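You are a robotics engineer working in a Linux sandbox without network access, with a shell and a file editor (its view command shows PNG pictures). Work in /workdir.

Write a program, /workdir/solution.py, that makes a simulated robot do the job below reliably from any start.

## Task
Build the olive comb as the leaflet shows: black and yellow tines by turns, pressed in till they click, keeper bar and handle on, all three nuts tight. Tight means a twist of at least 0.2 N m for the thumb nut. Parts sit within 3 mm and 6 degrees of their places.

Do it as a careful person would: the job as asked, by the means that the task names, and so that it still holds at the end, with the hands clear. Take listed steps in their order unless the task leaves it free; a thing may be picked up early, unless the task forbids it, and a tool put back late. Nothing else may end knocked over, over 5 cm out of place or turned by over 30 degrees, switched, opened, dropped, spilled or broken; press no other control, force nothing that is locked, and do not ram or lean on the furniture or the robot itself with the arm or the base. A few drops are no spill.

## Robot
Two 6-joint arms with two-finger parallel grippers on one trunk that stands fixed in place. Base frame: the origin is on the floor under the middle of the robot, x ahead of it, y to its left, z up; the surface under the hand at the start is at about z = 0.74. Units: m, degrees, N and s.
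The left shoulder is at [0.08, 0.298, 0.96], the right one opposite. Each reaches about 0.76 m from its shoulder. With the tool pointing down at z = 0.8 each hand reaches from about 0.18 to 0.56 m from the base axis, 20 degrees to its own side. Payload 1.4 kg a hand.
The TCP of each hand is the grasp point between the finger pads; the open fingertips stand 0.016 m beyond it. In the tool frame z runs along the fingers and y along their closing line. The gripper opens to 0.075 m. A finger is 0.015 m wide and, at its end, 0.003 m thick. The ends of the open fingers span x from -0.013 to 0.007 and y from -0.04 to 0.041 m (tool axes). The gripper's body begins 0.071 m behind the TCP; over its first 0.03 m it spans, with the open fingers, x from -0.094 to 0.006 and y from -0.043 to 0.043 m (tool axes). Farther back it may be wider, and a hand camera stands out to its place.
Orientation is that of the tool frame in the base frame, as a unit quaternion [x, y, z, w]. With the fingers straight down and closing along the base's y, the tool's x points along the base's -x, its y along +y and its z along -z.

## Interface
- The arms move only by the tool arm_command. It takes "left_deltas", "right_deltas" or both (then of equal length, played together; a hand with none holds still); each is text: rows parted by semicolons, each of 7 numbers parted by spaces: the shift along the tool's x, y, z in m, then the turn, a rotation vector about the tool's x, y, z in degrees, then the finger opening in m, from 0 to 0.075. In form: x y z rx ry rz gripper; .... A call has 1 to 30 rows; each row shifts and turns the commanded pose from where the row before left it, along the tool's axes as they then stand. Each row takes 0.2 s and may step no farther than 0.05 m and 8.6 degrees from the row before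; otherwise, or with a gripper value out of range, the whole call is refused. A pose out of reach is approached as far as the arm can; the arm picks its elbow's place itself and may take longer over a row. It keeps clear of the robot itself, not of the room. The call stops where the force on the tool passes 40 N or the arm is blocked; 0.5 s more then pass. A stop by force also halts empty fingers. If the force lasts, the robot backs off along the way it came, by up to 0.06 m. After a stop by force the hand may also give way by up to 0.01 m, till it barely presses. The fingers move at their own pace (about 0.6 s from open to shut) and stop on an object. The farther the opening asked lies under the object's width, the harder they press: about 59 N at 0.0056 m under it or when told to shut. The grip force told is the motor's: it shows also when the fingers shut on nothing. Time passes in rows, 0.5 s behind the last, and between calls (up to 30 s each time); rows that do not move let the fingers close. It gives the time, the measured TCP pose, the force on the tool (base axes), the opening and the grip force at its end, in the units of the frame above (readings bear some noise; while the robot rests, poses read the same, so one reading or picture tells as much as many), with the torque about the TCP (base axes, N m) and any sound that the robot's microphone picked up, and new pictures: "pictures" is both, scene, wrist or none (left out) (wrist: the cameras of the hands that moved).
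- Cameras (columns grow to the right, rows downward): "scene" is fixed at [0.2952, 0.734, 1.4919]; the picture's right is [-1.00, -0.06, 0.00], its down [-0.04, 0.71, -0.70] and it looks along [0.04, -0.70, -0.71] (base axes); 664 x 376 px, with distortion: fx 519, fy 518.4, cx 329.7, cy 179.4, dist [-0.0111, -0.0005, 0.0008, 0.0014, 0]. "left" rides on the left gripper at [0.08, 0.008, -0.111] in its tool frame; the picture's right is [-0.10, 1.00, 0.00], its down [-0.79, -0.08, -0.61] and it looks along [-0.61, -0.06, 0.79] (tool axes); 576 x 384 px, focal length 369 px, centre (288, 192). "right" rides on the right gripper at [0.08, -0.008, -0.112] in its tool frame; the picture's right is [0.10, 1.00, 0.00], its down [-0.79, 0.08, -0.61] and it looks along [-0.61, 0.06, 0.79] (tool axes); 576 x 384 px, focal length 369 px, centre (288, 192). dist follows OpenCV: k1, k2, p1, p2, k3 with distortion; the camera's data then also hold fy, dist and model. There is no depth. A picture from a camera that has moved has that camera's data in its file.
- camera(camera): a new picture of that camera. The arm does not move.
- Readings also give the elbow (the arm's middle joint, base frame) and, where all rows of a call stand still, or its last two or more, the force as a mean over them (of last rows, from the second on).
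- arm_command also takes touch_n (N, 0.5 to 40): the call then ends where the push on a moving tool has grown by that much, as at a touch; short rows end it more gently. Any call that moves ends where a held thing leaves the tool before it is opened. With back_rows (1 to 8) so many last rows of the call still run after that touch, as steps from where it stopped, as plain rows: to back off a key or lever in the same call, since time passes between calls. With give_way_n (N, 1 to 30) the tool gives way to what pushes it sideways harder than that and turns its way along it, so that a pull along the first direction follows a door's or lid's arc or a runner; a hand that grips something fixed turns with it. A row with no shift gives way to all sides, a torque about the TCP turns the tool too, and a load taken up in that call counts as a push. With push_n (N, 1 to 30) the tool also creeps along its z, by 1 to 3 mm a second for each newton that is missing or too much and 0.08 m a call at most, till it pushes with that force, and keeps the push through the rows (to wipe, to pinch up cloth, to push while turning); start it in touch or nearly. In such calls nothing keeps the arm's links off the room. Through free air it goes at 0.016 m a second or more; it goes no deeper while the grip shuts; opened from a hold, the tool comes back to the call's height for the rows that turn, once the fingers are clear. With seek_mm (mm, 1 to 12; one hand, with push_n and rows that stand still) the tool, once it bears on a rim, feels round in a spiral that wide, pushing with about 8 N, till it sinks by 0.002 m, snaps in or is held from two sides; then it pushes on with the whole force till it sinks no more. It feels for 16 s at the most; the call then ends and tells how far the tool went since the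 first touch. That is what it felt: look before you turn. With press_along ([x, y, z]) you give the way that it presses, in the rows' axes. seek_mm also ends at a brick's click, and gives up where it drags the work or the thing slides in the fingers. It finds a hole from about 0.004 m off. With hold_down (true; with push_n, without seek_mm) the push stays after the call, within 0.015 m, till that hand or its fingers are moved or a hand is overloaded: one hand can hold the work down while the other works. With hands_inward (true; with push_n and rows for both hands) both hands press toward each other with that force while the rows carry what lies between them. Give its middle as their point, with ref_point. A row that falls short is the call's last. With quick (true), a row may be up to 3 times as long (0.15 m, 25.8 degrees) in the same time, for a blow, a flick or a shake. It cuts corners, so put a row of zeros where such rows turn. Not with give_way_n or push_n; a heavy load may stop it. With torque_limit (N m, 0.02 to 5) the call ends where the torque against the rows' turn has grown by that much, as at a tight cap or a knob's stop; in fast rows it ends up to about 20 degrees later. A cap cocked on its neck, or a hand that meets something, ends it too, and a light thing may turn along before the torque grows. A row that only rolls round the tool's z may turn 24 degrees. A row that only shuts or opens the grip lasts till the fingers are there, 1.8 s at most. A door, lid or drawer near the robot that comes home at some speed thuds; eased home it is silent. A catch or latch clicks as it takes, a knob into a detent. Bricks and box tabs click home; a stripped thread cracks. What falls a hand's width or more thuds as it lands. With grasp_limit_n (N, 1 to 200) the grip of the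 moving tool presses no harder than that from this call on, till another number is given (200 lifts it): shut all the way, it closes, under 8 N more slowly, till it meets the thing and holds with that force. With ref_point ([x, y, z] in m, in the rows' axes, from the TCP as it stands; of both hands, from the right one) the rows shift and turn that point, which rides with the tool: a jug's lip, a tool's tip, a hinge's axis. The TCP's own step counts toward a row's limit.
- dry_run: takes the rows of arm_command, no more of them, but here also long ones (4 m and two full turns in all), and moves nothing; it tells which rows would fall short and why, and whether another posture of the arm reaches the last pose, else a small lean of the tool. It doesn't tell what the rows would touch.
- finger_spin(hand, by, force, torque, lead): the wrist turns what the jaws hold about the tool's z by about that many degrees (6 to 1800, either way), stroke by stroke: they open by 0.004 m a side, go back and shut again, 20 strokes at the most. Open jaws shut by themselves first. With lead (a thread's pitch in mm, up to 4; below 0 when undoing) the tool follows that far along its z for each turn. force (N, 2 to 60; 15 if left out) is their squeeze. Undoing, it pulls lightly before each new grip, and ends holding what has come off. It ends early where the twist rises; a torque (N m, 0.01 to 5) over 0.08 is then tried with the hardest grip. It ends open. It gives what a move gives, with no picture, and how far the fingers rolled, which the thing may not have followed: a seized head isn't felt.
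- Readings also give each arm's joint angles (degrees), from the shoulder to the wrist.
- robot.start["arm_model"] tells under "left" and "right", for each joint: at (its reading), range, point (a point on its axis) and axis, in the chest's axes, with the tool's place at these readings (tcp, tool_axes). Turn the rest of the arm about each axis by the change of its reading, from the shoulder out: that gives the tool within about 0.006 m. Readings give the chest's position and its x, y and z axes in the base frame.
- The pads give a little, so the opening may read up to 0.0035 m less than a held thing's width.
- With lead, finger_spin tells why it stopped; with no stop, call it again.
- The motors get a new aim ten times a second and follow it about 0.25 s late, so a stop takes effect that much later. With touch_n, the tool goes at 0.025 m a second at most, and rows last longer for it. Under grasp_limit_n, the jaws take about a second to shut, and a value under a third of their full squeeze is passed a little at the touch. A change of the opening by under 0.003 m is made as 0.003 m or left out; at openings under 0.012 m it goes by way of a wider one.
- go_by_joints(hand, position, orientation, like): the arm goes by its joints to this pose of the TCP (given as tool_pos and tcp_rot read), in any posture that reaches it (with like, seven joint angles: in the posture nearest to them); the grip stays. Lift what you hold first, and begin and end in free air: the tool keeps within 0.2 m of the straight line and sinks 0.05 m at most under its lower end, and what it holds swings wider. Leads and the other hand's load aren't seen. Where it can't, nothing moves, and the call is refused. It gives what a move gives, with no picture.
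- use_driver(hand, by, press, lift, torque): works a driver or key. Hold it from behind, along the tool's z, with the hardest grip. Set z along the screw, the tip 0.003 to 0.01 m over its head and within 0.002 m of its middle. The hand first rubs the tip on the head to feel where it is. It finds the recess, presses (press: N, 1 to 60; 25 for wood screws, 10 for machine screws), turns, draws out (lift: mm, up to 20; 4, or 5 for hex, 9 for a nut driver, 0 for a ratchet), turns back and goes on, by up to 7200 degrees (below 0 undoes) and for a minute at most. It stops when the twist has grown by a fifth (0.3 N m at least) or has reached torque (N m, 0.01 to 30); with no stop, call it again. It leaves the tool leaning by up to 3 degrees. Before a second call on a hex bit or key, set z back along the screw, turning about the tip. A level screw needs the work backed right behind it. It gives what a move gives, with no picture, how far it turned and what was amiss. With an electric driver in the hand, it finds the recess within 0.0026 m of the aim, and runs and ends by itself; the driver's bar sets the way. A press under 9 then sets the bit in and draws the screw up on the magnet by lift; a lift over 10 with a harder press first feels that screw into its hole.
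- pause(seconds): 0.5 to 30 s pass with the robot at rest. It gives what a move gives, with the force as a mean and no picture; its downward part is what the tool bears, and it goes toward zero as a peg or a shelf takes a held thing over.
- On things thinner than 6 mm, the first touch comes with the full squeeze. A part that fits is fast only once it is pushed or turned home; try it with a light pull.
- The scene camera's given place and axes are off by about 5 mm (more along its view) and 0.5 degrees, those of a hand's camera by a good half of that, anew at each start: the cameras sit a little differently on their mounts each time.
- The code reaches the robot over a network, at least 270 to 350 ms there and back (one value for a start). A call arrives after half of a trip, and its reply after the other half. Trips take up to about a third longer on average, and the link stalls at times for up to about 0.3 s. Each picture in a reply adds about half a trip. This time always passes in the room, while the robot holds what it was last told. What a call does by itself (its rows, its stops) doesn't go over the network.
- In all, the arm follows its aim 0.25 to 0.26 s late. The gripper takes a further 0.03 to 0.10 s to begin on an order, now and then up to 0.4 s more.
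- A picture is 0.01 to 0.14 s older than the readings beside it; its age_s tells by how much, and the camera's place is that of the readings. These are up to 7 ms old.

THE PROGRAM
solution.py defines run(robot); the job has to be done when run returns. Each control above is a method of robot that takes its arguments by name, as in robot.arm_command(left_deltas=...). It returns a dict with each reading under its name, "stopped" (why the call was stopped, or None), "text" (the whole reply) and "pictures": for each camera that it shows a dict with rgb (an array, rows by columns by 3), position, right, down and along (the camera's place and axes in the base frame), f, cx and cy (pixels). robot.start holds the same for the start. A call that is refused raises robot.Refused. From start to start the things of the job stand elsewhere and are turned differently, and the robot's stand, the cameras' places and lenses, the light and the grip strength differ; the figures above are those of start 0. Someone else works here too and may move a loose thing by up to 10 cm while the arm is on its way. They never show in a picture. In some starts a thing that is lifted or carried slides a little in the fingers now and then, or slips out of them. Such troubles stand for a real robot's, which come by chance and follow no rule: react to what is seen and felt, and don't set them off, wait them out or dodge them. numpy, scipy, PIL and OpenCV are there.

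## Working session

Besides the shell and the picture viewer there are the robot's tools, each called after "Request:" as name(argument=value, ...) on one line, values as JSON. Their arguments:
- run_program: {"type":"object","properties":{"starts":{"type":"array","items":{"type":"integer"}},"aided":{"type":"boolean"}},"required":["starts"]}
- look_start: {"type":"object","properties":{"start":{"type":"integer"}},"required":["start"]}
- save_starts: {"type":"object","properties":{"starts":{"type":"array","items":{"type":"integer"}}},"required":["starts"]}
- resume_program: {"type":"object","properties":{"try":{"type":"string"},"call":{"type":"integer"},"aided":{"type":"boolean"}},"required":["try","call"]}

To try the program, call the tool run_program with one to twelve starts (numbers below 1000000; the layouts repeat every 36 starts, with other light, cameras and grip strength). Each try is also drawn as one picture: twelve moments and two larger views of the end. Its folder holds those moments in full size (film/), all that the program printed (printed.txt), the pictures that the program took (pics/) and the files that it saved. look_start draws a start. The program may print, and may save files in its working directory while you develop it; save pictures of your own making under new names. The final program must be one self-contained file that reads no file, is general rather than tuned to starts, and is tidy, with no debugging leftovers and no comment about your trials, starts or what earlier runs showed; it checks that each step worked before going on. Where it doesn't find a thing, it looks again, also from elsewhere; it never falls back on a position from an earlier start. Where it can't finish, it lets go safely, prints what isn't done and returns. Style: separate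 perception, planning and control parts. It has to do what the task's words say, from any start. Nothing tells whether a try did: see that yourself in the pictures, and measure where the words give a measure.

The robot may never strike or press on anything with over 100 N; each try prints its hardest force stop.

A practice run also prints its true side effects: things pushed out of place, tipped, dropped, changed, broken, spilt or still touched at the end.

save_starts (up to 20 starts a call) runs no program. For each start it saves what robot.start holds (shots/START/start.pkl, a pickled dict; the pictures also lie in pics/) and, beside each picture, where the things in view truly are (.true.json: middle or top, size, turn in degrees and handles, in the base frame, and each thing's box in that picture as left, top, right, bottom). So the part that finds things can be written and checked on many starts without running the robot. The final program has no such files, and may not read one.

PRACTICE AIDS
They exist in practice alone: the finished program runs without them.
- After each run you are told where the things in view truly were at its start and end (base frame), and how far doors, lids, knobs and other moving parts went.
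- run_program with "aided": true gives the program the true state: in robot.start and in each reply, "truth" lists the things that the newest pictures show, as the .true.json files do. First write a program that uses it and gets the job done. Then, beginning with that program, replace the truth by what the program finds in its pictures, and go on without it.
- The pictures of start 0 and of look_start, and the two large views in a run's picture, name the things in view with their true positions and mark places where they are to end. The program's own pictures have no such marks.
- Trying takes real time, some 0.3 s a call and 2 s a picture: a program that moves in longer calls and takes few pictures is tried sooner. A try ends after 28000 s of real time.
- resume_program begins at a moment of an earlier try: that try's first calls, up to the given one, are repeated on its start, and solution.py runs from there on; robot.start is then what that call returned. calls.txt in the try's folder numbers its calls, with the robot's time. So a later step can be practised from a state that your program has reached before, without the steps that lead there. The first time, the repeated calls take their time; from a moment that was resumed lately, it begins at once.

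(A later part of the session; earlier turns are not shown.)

View /workdir/v/a.png

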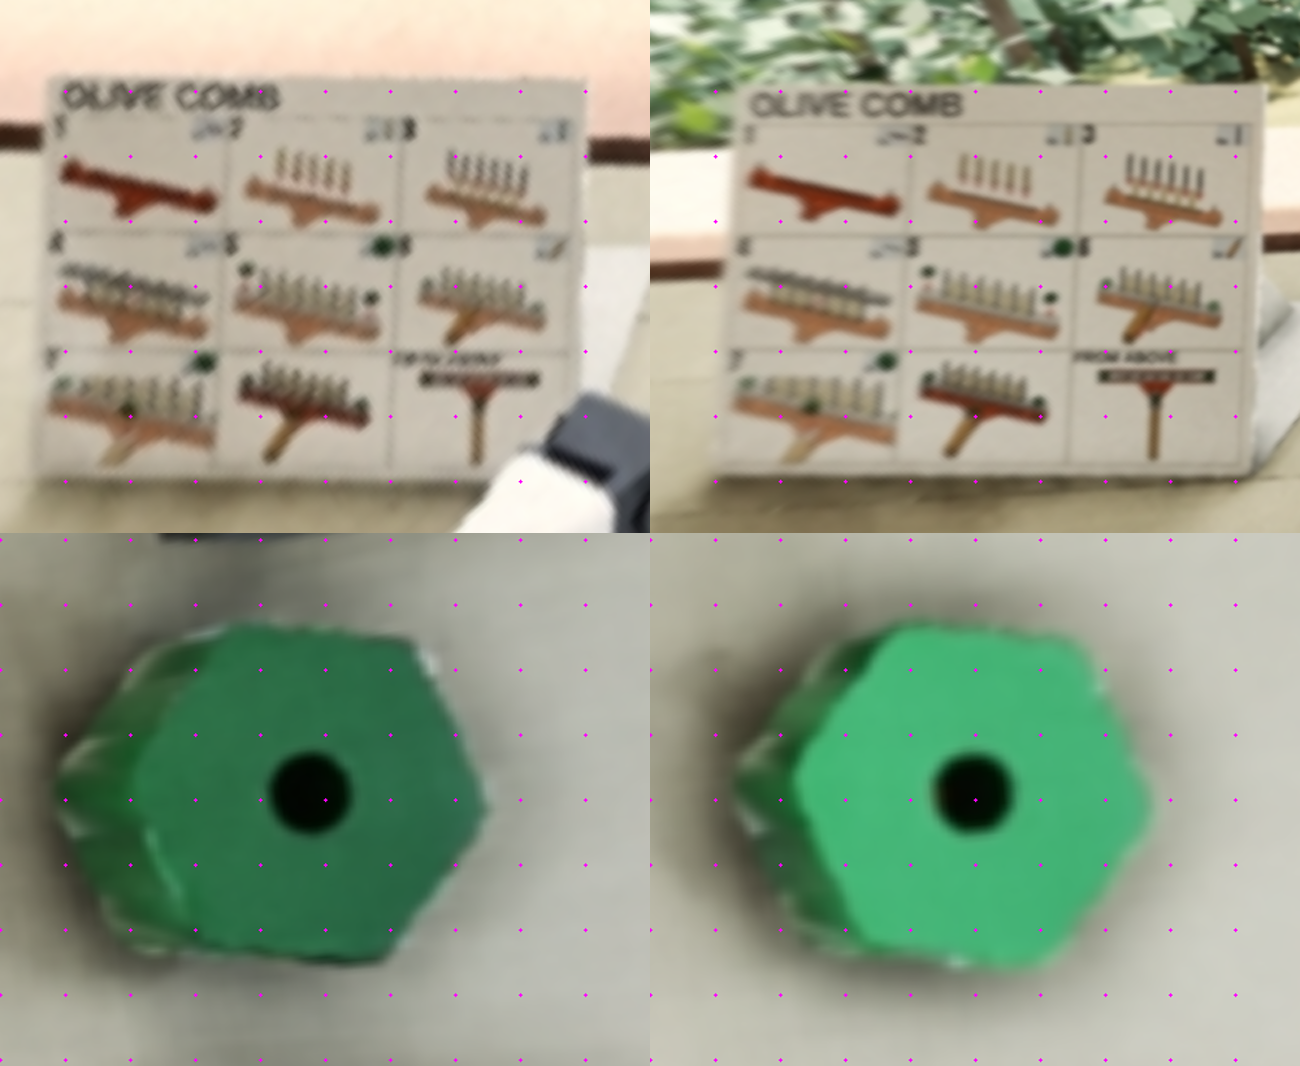

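```bash
cd /workdir && ls -la . src dev runs && wc -l src/*
```

```text
.:
total 332
drwxr-xr-x  9 agent agent   4096 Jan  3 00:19 .
drwxr-xr-x 22 root  root    4096 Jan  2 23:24 ..
-rw-r--r--  1 agent agent    712 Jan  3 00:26 build.py
drwxr-xr-x  2 agent agent   4096 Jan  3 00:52 dev
-rw-r--r--  1 agent agent   1237 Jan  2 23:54 k0.py
-rw-r--r--  1 agent agent    858 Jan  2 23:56 mont.py
drwxr-xr-x  2 agent agent   4096 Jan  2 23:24 pics
drwxr-xr-x 13 agent agent   4096 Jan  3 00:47 runs
drwxr-xr-x 38 agent agent   4096 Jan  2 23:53 shots
-rw-r--r--  1 agent agent 281336 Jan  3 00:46 solution.py
drwxr-xr-x  2 agent agent   4096 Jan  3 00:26 src
drwxr-xr-x  3 agent agent   4096 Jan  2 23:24 start0
-rw-r--r--  1 agent agent   1046 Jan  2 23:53 tab.py
drwxr-xr-x  2 agent agent   4096 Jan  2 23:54 v

dev:
total 384
drwxr-xr-x 2 agent agent   4096 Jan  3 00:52 .
drwxr-xr-x 9 agent agent   4096 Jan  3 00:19 ..
-rw-r--r-- 1 agent agent  39444 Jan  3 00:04 ba0.pkl
-rw-r--r-- 1 agent agent    604 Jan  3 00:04 ba0.py
-rw-r--r-- 1 agent agent 139709 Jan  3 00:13 ba1.pkl
-rw-r--r-- 1 agent agent   3189 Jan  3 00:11 ba1.py
-rw-r--r-- 1 agent agent   3122 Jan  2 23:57 base0.py
-rw-r--r-- 1 agent agent    493 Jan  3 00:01 data.py
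-rw-r--r-- 1 agent agent   1548 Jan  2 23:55 e1.py
-rw-r--r-- 1 agent agent   1867 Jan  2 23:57 e2.py
-rw-r--r-- 1 agent agent   1866 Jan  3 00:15 e3.py
-rw-r--r-- 1 agent agent    902 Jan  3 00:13 err.py
-rw-r--r-- 1 agent agent   1955 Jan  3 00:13 err2.py
-rw-r--r-- 1 agent agent   1206 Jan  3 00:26 fake.py
-rw-r--r-- 1 agent agent   6359 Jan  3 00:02 fing.pkl
-rw-r--r-- 1 agent agent   1776 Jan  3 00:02 fing.py
-rw-r--r-- 1 agent agent   3625 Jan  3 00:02 fing2.py
-rw-r--r-- 1 agent agent   8566 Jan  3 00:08 fit0.py
-rw-r--r-- 1 agent agent   3449 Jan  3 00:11 models0.py
-rw-r--r-- 1 agent agent   3429 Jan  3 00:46 rec.py
-rw-r--r-- 1 agent agent   1884 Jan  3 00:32 rp.py
-rw-r--r-- 1 agent agent    475 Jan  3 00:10 show1.py
-rw-r--r-- 1 agent agent  56669 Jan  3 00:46 sol.py
-rw-r--r-- 1 agent agent    664 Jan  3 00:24 t1.py
-rw-r--r-- 1 agent agent    500 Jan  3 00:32 t2.py
-rw-r--r-- 1 agent agent    966 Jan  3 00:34 t3.py
-rw-r--r-- 1 agent agent    667 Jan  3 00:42 t4.py
-rw-r--r-- 1 agent agent    896 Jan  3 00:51 t5.py
-rw-r--r-- 1 agent agent   1341 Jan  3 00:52 t6.py
-rw-r--r-- 1 agent agent   1734 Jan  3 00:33 t_acq.py
-rw-r--r-- 1 agent agent   2492 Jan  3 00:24 t_hand.py
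-rw-r--r-- 1 agent agent   1528 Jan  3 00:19 t_scene.py
-rw-r--r-- 1 agent agent   1037 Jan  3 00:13 top.py
-rw-r--r-- 1 agent agent    473 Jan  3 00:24 viz.py
-rw-r--r-- 1 agent agent   3018 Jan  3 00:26 x1.py
-rw-r--r-- 1 agent agent   2742 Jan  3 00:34 x2.py
-rw-r--r-- 1 agent agent   1081 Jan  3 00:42 x3.py

runs:
total 52
drwxr-xr-x 13 agent agent 4096 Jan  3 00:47 .
drwxr-xr-x  9 agent agent 4096 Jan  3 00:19 ..
drwxr-xr-x  3 agent agent 4096 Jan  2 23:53 003_start5
drwxr-xr-x  4 agent agent 4096 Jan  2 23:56 004_start0
drwxr-xr-x  4 agent agent 4096 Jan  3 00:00 005_start0
drwxr-xr-x  4 agent agent 4096 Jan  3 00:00 005_start11
drwxr-xr-x  4 agent agent 4096 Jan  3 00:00 005_start2
drwxr-xr-x  4 agent agent 4096 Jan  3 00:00 005_start25
drwxr-xr-x  4 agent agent 4096 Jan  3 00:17 006_start20
drwxr-xr-x  4 agent agent 4096 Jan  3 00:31 007_start25
drwxr-xr-x  4 agent agent 4096 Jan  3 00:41 008_start11
drwxr-xr-x  4 agent agent 4096 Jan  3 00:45 009_start11
drwxr-xr-x  4 agent agent 4096 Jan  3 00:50 010_start11

src:
total 80
drwxr-xr-x 2 agent agent  4096 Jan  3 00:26 .
drwxr-xr-x 9 agent agent  4096 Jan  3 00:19 ..
-rw-r--r-- 1 agent agent  6872 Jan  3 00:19 a_geometry.py
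-rw-r--r-- 1 agent agent 12670 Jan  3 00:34 b_shapes.py
-rw-r--r-- 1 agent agent 24835 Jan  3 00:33 c_perception.py
-rw-r--r-- 1 agent agent  4641 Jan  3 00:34 d_planning.py
-rw-r--r-- 1 agent agent  4712 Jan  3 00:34 e_control.py
-rw-r--r-- 1 agent agent  2940 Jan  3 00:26 f_job.py
  190 src/a_geometry.py
  263 src/b_shapes.py
  517 src/c_perception.py
   97 src/d_planning.py
  100 src/e_control.py
   62 src/f_job.py
 1229 total
```

```bash
cd /workdir && cat src/a_geometry.py src/b_shapes.py
```

```text
"""Build the olive comb: yellow tines, black tines, keeper bar, two nuts, handle, last nut.

The file has five parts.
  Models      poses, the arm's kinematics and the shapes of the parts
  Perception  fits the shapes to the pictures, and calibrates the arms as it does so
  Planning    grasps, places on the table and collision-free paths
  Control     rows for the arms, with the joints' friction taken out
  Job         the leaflet's steps, each of them checked
Poses are 4 x 4 matrices. Lengths are metres, but the drawings of the shapes are in millimetres.
"""
import copy
import functools
import itertools
from dataclasses import dataclass

import cv2
import numpy as np
from scipy.ndimage import gaussian_filter1d
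from scipy.spatial.transform import Rotation

MM = 1e-3
DEG = np.pi / 180
TABLE_Z = 0.74
SIDES = ("left", "right")
OTHER = {"left": "right", "right": "left"}


class Trouble(Exception):
    """A step did not work out."""


# =============================================================================================
# Models: poses
# =============================================================================================

def pose(rotation=np.eye(3), position=(0, 0, 0)):
    out = np.eye(4)
    out[:3, :3], out[:3, 3] = rotation, position
    return out


def shift(x=0.0, y=0.0, z=0.0):
    return pose(position=(x, y, z))


def turn(x=0.0, y=0.0, z=0.0):
    """The pose that a rotation vector stands for."""
    return pose(cv2.Rodrigues(np.array([x, y, z], float))[0])


def nudge(six):
    """The pose of a shift and a rotation vector."""
    return shift(*six[:3]) @ turn(*six[3:])


def rotation_vector(frame):
    return Rotation.from_matrix(frame[..., :3, :3]).as_rotvec()


def inverse(frame):
    return np.linalg.inv(frame)


def apply(frame, points):
    """Points (n x 3) as one pose, or each of a stack of poses, moves them."""
    return points @ np.swapaxes(frame[..., :3, :3], -1, -2) + frame[..., None, :3, 3]


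def length(vectors):
    return np.linalg.norm(vectors, axis=-1)


def unit(vectors):
    return vectors / np.maximum(length(vectors), 1e-12)[..., None]


def wrap(angle, period=2 * np.pi):
    return (angle + period / 2) % period - period / 2


def on_table(x, y, yaw):
    """One pose, or a stack of poses, flat on the table."""
    x, y, yaw = np.broadcast_arrays(x, y, yaw)
    out = np.zeros(x.shape + (4, 4)) + shift(z=TABLE_Z)
    out[..., 0, 0] = out[..., 1, 1] = np.cos(yaw)
    out[..., 1, 0], out[..., 0, 1] = np.sin(yaw), -np.sin(yaw)
    out[..., 0, 3], out[..., 1, 3] = x, y
    return out


def yaw_of(frame):
    return np.arctan2(frame[..., 1, 0], frame[..., 0, 0])


def tilt_of(frame):
    return np.arccos(np.clip(frame[..., 2, 2], -1, 1))


def between(start, end, shares):
    """Poses along the straight way from one pose to another."""
    spin = rotation_vector(inverse(start) @ end)
    way = end[:3, 3] - start[:3, 3]
    return np.array([shift(*(way * s)) @ start @ turn(*(spin * s)) for s in shares])


def hinge_twists(points, axes):
    """The twists (6 x n: velocity at the origin, spin) of unit turns about lines."""
    return np.c_[np.cross(points, axes), axes].T


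def frame_twists(frame):
    """The twists (6 x 6) of unit shifts along, and unit turns about, a frame's axes."""
    shifts = np.vstack([frame[:3, :3], np.zeros((3, 3))])
    return np.hstack([shifts, hinge_twists(frame[:3, 3], frame[:3, :3].T)])


def from_axes(axes, position):
    """The pose with the proper rotation that is nearest to three rounded axes."""
    u, _, vt = np.linalg.svd(np.transpose(axes))
    return pose(u @ vt, position)


# =============================================================================================
# Models: the arm
# =============================================================================================

ARM_BASE = {"left": shift(0.06, 0.3, 0.96), "right": shift(0.06, -0.3, 0.96)}
READING_SIGNS = {"left": np.array([-1, 1, 1, 1, 1, 1]), "right": np.array([1, 1, 1, 1, -1, -1])}
READING_ZEROS = np.array([0, 0, 90, 90, 90, 0])
JOINT_LOW = np.array([-120, -60, -88, -178, -88, -118]) * DEG
JOINT_HIGH = np.array([120, 118, 85, -2, 88, 118]) * DEG
JOINT_AXES = np.array([[0, 0, 1], [0, 1, 0], [0, 1, 0], [0, 1, 0], [1, 0, 0], [0, 0, 1.0]])
LINKS = np.array([[0, 0, 0], [20, 0, 0], [0, 0, 264], [245, 0, 60], [0, 0, -74], [0, 0, 0]]) * MM
FINGERS_DOWN = turn(y=np.pi)
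WRIST_TO_TOOL = FINGERS_DOWN @ shift(0.044, 0, 0.1663)
CAMERA_MOUNT = {
    "left": from_axes([[-0.0974, 0.9953, 0], [-0.7872, -0.077, -0.6119], [-0.609, -0.0597, 0.791]],
                      (0.0802, 0.0081, -0.1118)),
    "right": from_axes([[0.0974, 0.9953, 0], [-0.7872, 0.077, -0.6119], [-0.609, 0.0597, 0.791]],
                       (0.0802, -0.0081, -0.1118)),
}


def link_frames(joints):
    """The frames after each joint, and then the tool's, from the arm's base."""
    frames = [np.eye(4)]
    for link, axis, angle in zip(LINKS, JOINT_AXES, joints):
        frames.append(frames[-1] @ pose(cv2.Rodrigues(axis * angle)[0], link))
    return np.array(frames[1:] + [frames[-1] @ WRIST_TO_TOOL])


def joint_twists(frames):
    axes = np.einsum("nij,nj->ni", frames[:6, :3, :3], JOINT_AXES)
    return hinge_twists(frames[:6, :3, 3], axes)


def solve_joints(tools):
    """Joint angles for tool poses (from the arm's base), and the reach that is left over."""
    wrist = tools @ inverse(WRIST_TO_TOOL)
    x, y, z = np.moveaxis(wrist[..., :3, 3], -1, 0)
    swing = np.arctan2(y, x)
    rest = on_table(0, 0, -swing)[..., :3, :3] @ wrist[..., :3, :3]
    pitch = np.arctan2(rest[..., 0, 2], rest[..., 2, 2])
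    sway = -np.arcsin(np.clip(rest[..., 1, 2], -1, 1))
    roll = np.arctan2(rest[..., 1, 0], rest[..., 1, 1])
    ahead = np.hypot(x, y) - LINKS[1, 0] - LINKS[4, 2] * np.sin(pitch)
    up = z - LINKS[4, 2] * np.cos(pitch)
    upper, fore, span = length(LINKS[2]), length(LINKS[3]), np.hypot(ahead, up)
    bend = np.arccos(np.clip((span**2 - upper**2 - fore**2) / (2 * upper * fore), -1, 1))
    shoulder = np.arctan2(ahead, up) - np.arctan2(fore * np.sin(bend), upper + fore * np.cos(bend))
    elbow = bend - np.arctan2(LINKS[3, 0], LINKS[3, 2])
    joints = np.stack([swing, shoulder, elbow, pitch - shoulder - elbow, sway, roll], -1)
    return joints, upper + fore - span


def sag_loads(joints):
    """Roughly the torques (N m) of the arm's own weight on shoulder and elbow."""
    shoulder, elbow = joints[..., 1], joints[..., 2]
    on_elbow = 4.2 * np.cos(shoulder + elbow - 0.24)
    return np.stack([7.2 * np.sin(shoulder) + on_elbow, on_elbow], -1)


def leaning(heading, lean, cant=0.0):
    """The tool's orientation when it points down, and ahead by `lean` towards `heading`.

    The closing line stays level, unless `cant` turns the tool about its own x axis.
    """
    return turn(z=heading) @ turn(y=-lean) @ FINGERS_DOWN @ turn(x=cant)


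# =============================================================================================
# Models: the shapes of the parts
# =============================================================================================

ORANGE, GREEN, YELLOW, BLACK, METAL, WOOD, BRIGHT, DARK, CREASE = range(9)
PLAIN = -1                      # hides what lies behind it, but its own edges are not used

SOCKET_TOP = 24 * MM
SOCKET_X = np.arange(-5, 6) * 20 * MM
RACK_TOP = 16 * MM
TINE_PEG = 11 * MM              # a tine's origin is under its collar, above the peg
TINE_HEIGHT = {BLACK: 88 * MM, YELLOW: 66 * MM}
RACK_SLOTS = {BLACK: [shift((i - 2.5) * 36 * MM, 24 * MM, RACK_TOP) for i in range(6)],
              YELLOW: [shift((i - 2) * 36 * MM, -24 * MM, RACK_TOP) for i in range(5)]}
BAR_SEAT = shift(z=28 * MM)
HANDLE_HOLE = 68 * MM           # from the handle's middle, along its y
HANDLE_SEAT = shift(y=-62 * MM - HANDLE_HOLE)
NUT_HEIGHT = 17 * MM


@dataclass(frozen=True)
class Stud:
    """A stud in the head's frame: its place, its top and the face that its nut bears on."""
    x: float
    y: float
    top: float
    seat: float


BAR_STUDS = (Stud(143 * MM, 0, 53 * MM, 40 * MM), Stud(-143 * MM, 0, 53 * MM, 40 * MM))
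HANDLE_STUD = Stud(0, -62 * MM, 31.5 * MM, 19 * MM)


class Solid:
    """A convex body between two polygons that have as many corners."""

    def __init__(self, low, high, look):
        low, high = np.array(low, float) * MM, np.array(high, float) * MM
        n = len(low)
        this = np.arange(n)
        after = (this + 1) % n
        self.look = look
        self.corners = np.vstack([low, high])
        self.middle = self.corners.mean(0)
        normals = np.vstack([np.cross(high[after] - low, high - low[after]),
                             np.cross(low, low[after]).sum(0), np.cross(high, high[after]).sum(0)])
        faces = np.vstack([(low + low[after] + high + high[after]) / 4, low.mean(0), high.mean(0)])
        self.normals = unit(normals) * np.sign(((faces - self.middle) * normals).sum(1))[:, None]
        self.offsets = (self.normals * faces).sum(1)
        self.starts = np.vstack([low, low, high])
        self.ends = np.vstack([high, low[after], high[after]])
        self.face_a = self.normals[np.tile(this, 3)]
        self.face_b = self.normals[np.r_[(this - 1) % n, [n] * n, [n + 1] * n]]


class Loop:
    """A closed line on a face; `look` says how its inside differs from its outside."""

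    def __init__(self, points, look, facing=1):
        self.look = look
        self.starts = np.array(points, float) * MM
        self.ends = np.roll(self.starts, -1, 0)
        self.middle = self.starts.mean(0)
        self.face_a = np.tile([0.0, 0.0, facing], (len(self.starts), 1))
        self.face_b = -self.face_a


class Shape:
    """Solids and loops, and probes: points that should (+) or should not (-) show a colour.

    Edges under the height `shaded` are lost in the thing's own shadow.
    """

    def __init__(self, solids, loops=(), probes=(), shaded=-np.inf):
        parts = [*solids, *loops]
        counts = [len(part.starts) for part in parts]
        self.solids = solids
        self.probes = [(np.array(points, float) * MM, look, w) for points, look, w in probes]
        self.starts = np.vstack([part.starts for part in parts])
        self.ends = np.vstack([part.ends for part in parts])
        self.face_a = np.vstack([part.face_a for part in parts])
        self.face_b = np.vstack([part.face_b for part in parts])
        self.middles = np.repeat([part.middle for part in parts], counts, 0)
        self.looks = np.repeat([part.look for part in parts], counts)
        self.looks[np.maximum(self.starts, self.ends)[:, 2] < shaded * MM] = PLAIN
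        self.is_loop = np.repeat([isinstance(part, Loop) for part in parts], counts)
        self.corners = np.vstack([solid.corners for solid in solids])
        self.normals = np.vstack([solid.normals for solid in solids])
        self.offsets = np.concatenate([solid.offsets for solid in solids])
        self.first_faces = np.cumsum([0] + [len(solid.offsets) for solid in solids[:-1]])
        self.solid_looks = np.array([solid.look for solid in solids])
        self.centre = (self.corners.min(0) + self.corners.max(0)) / 2
        self.radius = length(self.corners - self.centre).max()

    def cloud(self):
        """Points along all edges, a few millimetres apart."""
        points = np.vstack([np.linspace(a, b, int(length(b - a) / (5 * MM)) + 2)
                            for a, b in zip(self.starts, self.ends)])
        return points[np.unique(np.floor(points / (4 * MM)), axis=0, return_index=True)[1]]

    def distance(self, points):
        """How far points lie outside the shape, at least; below zero inside it."""
        beyond = points @ self.normals.T - self.offsets
        return np.maximum.reduceat(beyond, self.first_faces, -1).min(-1)

    def cast(self, eye, points):
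        """The share of the way from the eye to each point at which it meets the shape, and the
        look of what it meets."""
        shares, looks = np.full(len(points), np.inf), np.full(len(points), PLAIN)
        near = length(np.cross(unit(points - eye), self.centre - eye)) < self.radius
        if near.any():
            slope = (points[near] - eye) @ self.normals.T + 1e-15
            crossing = (self.offsets - self.normals @ eye) / slope
            enter = np.maximum.reduceat(np.where(slope < 0, crossing, 0), self.first_faces, 1)
            leave = np.minimum.reduceat(np.where(slope > 0, crossing, 9), self.first_faces, 1)
            enter[enter >= leave] = np.inf
            shares[near], looks[near] = enter.min(1), self.solid_looks[enter.argmin(1)]
        return shares, looks

    def outline(self, eye, spacing):
        """Points on silhouettes and facing loops, an angle apart: places, outward ways, edges."""
        sight = eye - self.starts
        front_a, front_b = (sight * self.face_a).sum(1) > 0, (sight * self.face_b).sum(1) > 0
        edges = np.flatnonzero((front_a != front_b) & (self.looks != PLAIN)
                               & (front_a | ~self.is_loop))
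        angles = length(unit(sight[edges]) - unit(eye - self.ends[edges]))
        passed = np.r_[0, np.cumsum(angles)]
        marks = np.arange(spacing / 2, passed[-1], spacing)
        index = np.searchsorted(passed, marks) - 1
        edges, share = edges[index], (marks - passed[index]) / angles[index]
        along = self.ends[edges] - self.starts[edges]
        points = self.starts[edges] + share[:, None] * along
        outward = unit(np.cross(along, points - eye))
        outward *= np.sign(((points - self.middles[edges]) * outward).sum(1))[:, None]
        return points, outward, edges


def level(corners, z):
    return [(x, y, z) for x, y in corners]


def rectangle(x0, x1, y0, y1, z):
    return level([(x0, y0), (x1, y0), (x1, y1), (x0, y1)], z)


def circle(x, y, z, radius):
    angles = np.arange(12) * 30 * DEG
    radius = radius * 1.015         # as wide, on average, as the true circle
    return level(zip(x + radius * np.cos(angles), y + radius * np.sin(angles)), z)


def box(x0, x1, y0, y1, z0, z1, look=PLAIN):
    return Solid(rectangle(x0, x1, y0, y1, z0), rectangle(x0, x1, y0, y1, z1), look)


def cone(x, y, z0, z1, r0, r1, look=PLAIN):
    return Solid(circle(x, y, z0, r0), circle(x, y, z1, r1), look)


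def grid(xs, ys, zs):
    return list(itertools.product(xs, ys, zs))


def head_shape():
    """The origin is on the table under the middle socket; the neck points along -y."""
    web = [(-50.6, -17), (50.6, -17), (16, -60), (-16, -60)]
    solids = [box(-159.3, 159.3, -17, 17, 0.8, 11.2, ORANGE),
              box(-16, 16, -85.8, -17, 0.8, 7, ORANGE),
              Solid(level(web, 0.8), level(web, 5.7), ORANGE)]
    loops = []
    for s in (1, -1):
        solids += [box(s * 127.4, s * 158.5, -12.4, 12.4, 11, 27.7, ORANGE),
                   box(s * 11, s * 16, -85.8, -17, 7, 16, ORANGE)]
        loops += [Loop(rectangle(s * 127.4, s * 158.5, -12.4, 12.4, 27.7), CREASE),
                  Loop(rectangle(s * 11, s * 16, -85.8, -19, 16), CREASE)]
    for stud in (*BAR_STUDS, HANDLE_STUD):
        solids.append(cone(stud.x / MM, stud.y / MM, 7, stud.top / MM, 3, 3))
    for x in SOCKET_X / MM:
        solids.append(cone(x, 0, 11, 24, 9.1, 9.1, ORANGE))
        loops += [Loop(circle(x, 0, 24, 9.1), CREASE), Loop(circle(x, 0, 22.4, 4.1), DARK)]
    along = np.linspace(-150, 150, 11)
    inside = grid(along, (-9, 9), [8]) + grid((-11, 11), (-30, -45, -60, -76), [7])
    around = (grid(along, [36], [8]) + grid((-150, -110, -70, 70, 110, 150), [-36], [8])
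              + grid((-178, 178), (-9, 9), [8]) + grid((-34, 34), [-76], [7]))
    return Shape(solids, loops, [(inside, ORANGE, 1), (around, ORANGE, -1)])


def rack_shape():
    inside = grid(np.linspace(-100, 100, 6), (-38, 0, 38), [16])
    around = grid((-90, -30, 30, 90), (-68, 68), [8]) + grid((-130, 130), (-30, 0, 30), [8])
    return Shape([box(-112, 112, -48, 48, 0, 16)],
                 [Loop(rectangle(-112.1, 112.1, -48.1, 48.1, 16), CREASE)],
                 [(inside, WOOD, 1), (around, WOOD, -1)])


def tine_shape(colour):
    top = TINE_HEIGHT[colour] / MM
    solids = [cone(0, 0, -TINE_PEG / MM, 0, 3.8, 3.8, colour), cone(0, 0, 0, 4.3, 7.6, 7.6, colour),
              cone(0, 0, 4.3, top - 22, 4.7, 4.7, colour),
              cone(0, 0, top - 22, top, 4.7, 2.3, colour)]
    return Shape(solids, [], [(grid([0], [0], np.linspace(3, top - 10, 6)), colour, 0.25)])


def bar_shape():
    holes = [(x, 6) for x in SOCKET_X / MM] + [(stud.x / MM, 3.7) for stud in BAR_STUDS]
    loops = [Loop(rectangle(-160, 160, -12, 12, 12), BRIGHT)]
    loops += [Loop(circle(x, 0, 12, radius), DARK) for x, radius in holes]
    inside = (grid((-154, -132, -116, 116, 132, 154), (-5, 5), [12])
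              + grid(range(-90, 91, 20), (-7, 7), [12]))
    around = grid(np.linspace(-150, 150, 9), (-28, 28), [8]) + grid((-172, 172), (-6, 0, 6), [10])
    return Shape([box(-160, 160, -12, 12, 0, 12)], loops,
                 [(inside, METAL, 1), (around, METAL, -1)])


def handle_shape():
    section = [(-8.7, -13), (8.7, -13), (13, -8.7), (13, 8.7), (8.7, 13), (-8.7, 13), (-13, 8.7),
               (-13, -8.7)]
    rings = [[(x * size, y, 13 + z * size) for x, z in section]
             for y, size in ((-92, 0.68), (-87.7, 1), (33.7, 1), (38, 0.68))]
    grip = [Solid(a, b, WOOD) for a, b in itertools.pairwise(rings)]
    loops = [Loop(rectangle(-10, 10, 38, 92, 19.1), BRIGHT),
             Loop(circle(0, HANDLE_HOLE / MM, 19.1, 3.55), DARK)]
    along = np.linspace(-82, 28, 6)
    around = grid((-29, 29), along, [13]) + grid((-5, 5), (-110, 56), [13])
    return Shape([*grip, box(-10, 10, 36, 92, 7, 19.1)], loops,
                 [(grid((-5, 5), along, [13]), WOOD, 0.7), (around, WOOD, -0.9),
                  (grid((-4, 4), (48, 58, 82), [19]), METAL, 0.3),
                  (grid((-24, 24), (58, 82), [13]), METAL, -0.3)], shaded=8)


def nut_shape():
    return Shape([cone(0, 0, 0, 4.7, 6, 6), cone(0, 0, 4.7, 17, 13.1, 13.1, GREEN)],
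                 [Loop(circle(0, 0, 17, 3.1), DARK)],
                 [(circle(0, 0, 12, 8), GREEN, 1), (circle(0, 0, 11, 25), GREEN, -2)])


@functools.lru_cache(maxsize=None)
def hand_shape(gap_mm):
    """Fingers, gripper body, wrist motor and camera, in the tool's frame."""
    solids = [box(-94, 6, -43, 43, -101, -70), cone(-44, 0, -175, -101, 34, 34),
              box(66, 94, -22, 22, -128, -96), box(-10, 70, -12, 12, -122, -108)]
    sections = [(16, -6.5, 3), (-12, -28, 7.5), (-40, -54, 19), (-56, -88, 25), (-70, -88, 28)]
    for s in (1, -1):
        rings = [rectangle(back, 6.3, s * gap_mm / 2, s * (gap_mm / 2 + thick), z)
                 for z, back, thick in sections]
        solids += [Solid(a, b, PLAIN) for a, b in zip(rings, rings[1:])]
    return Shape(solids)


# A finger's outline as its own camera sees it, from the outer flank over the tip to the back edge;
# y counts from the pad.
FINGER_OUTLINE = np.array([[6.47, 24.6, -54], [6.08, 7.47, -11.91], [6.2, 2.55, 15.32],
                           [4.77, 0.26, 15.9], [-7.64, -0.37, 12.4], [-47.34, 1.99, -32.43]]) * MM

TINES = {f"{word} tine {i + 1}": colour for word, colour in (("yellow", YELLOW), ("black", BLACK))
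         for i in range(len(RACK_SLOTS[colour]))}
NUTS = ("nut 1", "nut 2", "nut 3")
SHAPES = {"head": head_shape(), "rack": rack_shape(), "bar": bar_shape(), "handle": handle_shape(),
          **{name: nut_shape() for name in NUTS},
          **{name: tine_shape(colour) for name, colour in TINES.items()}}
```

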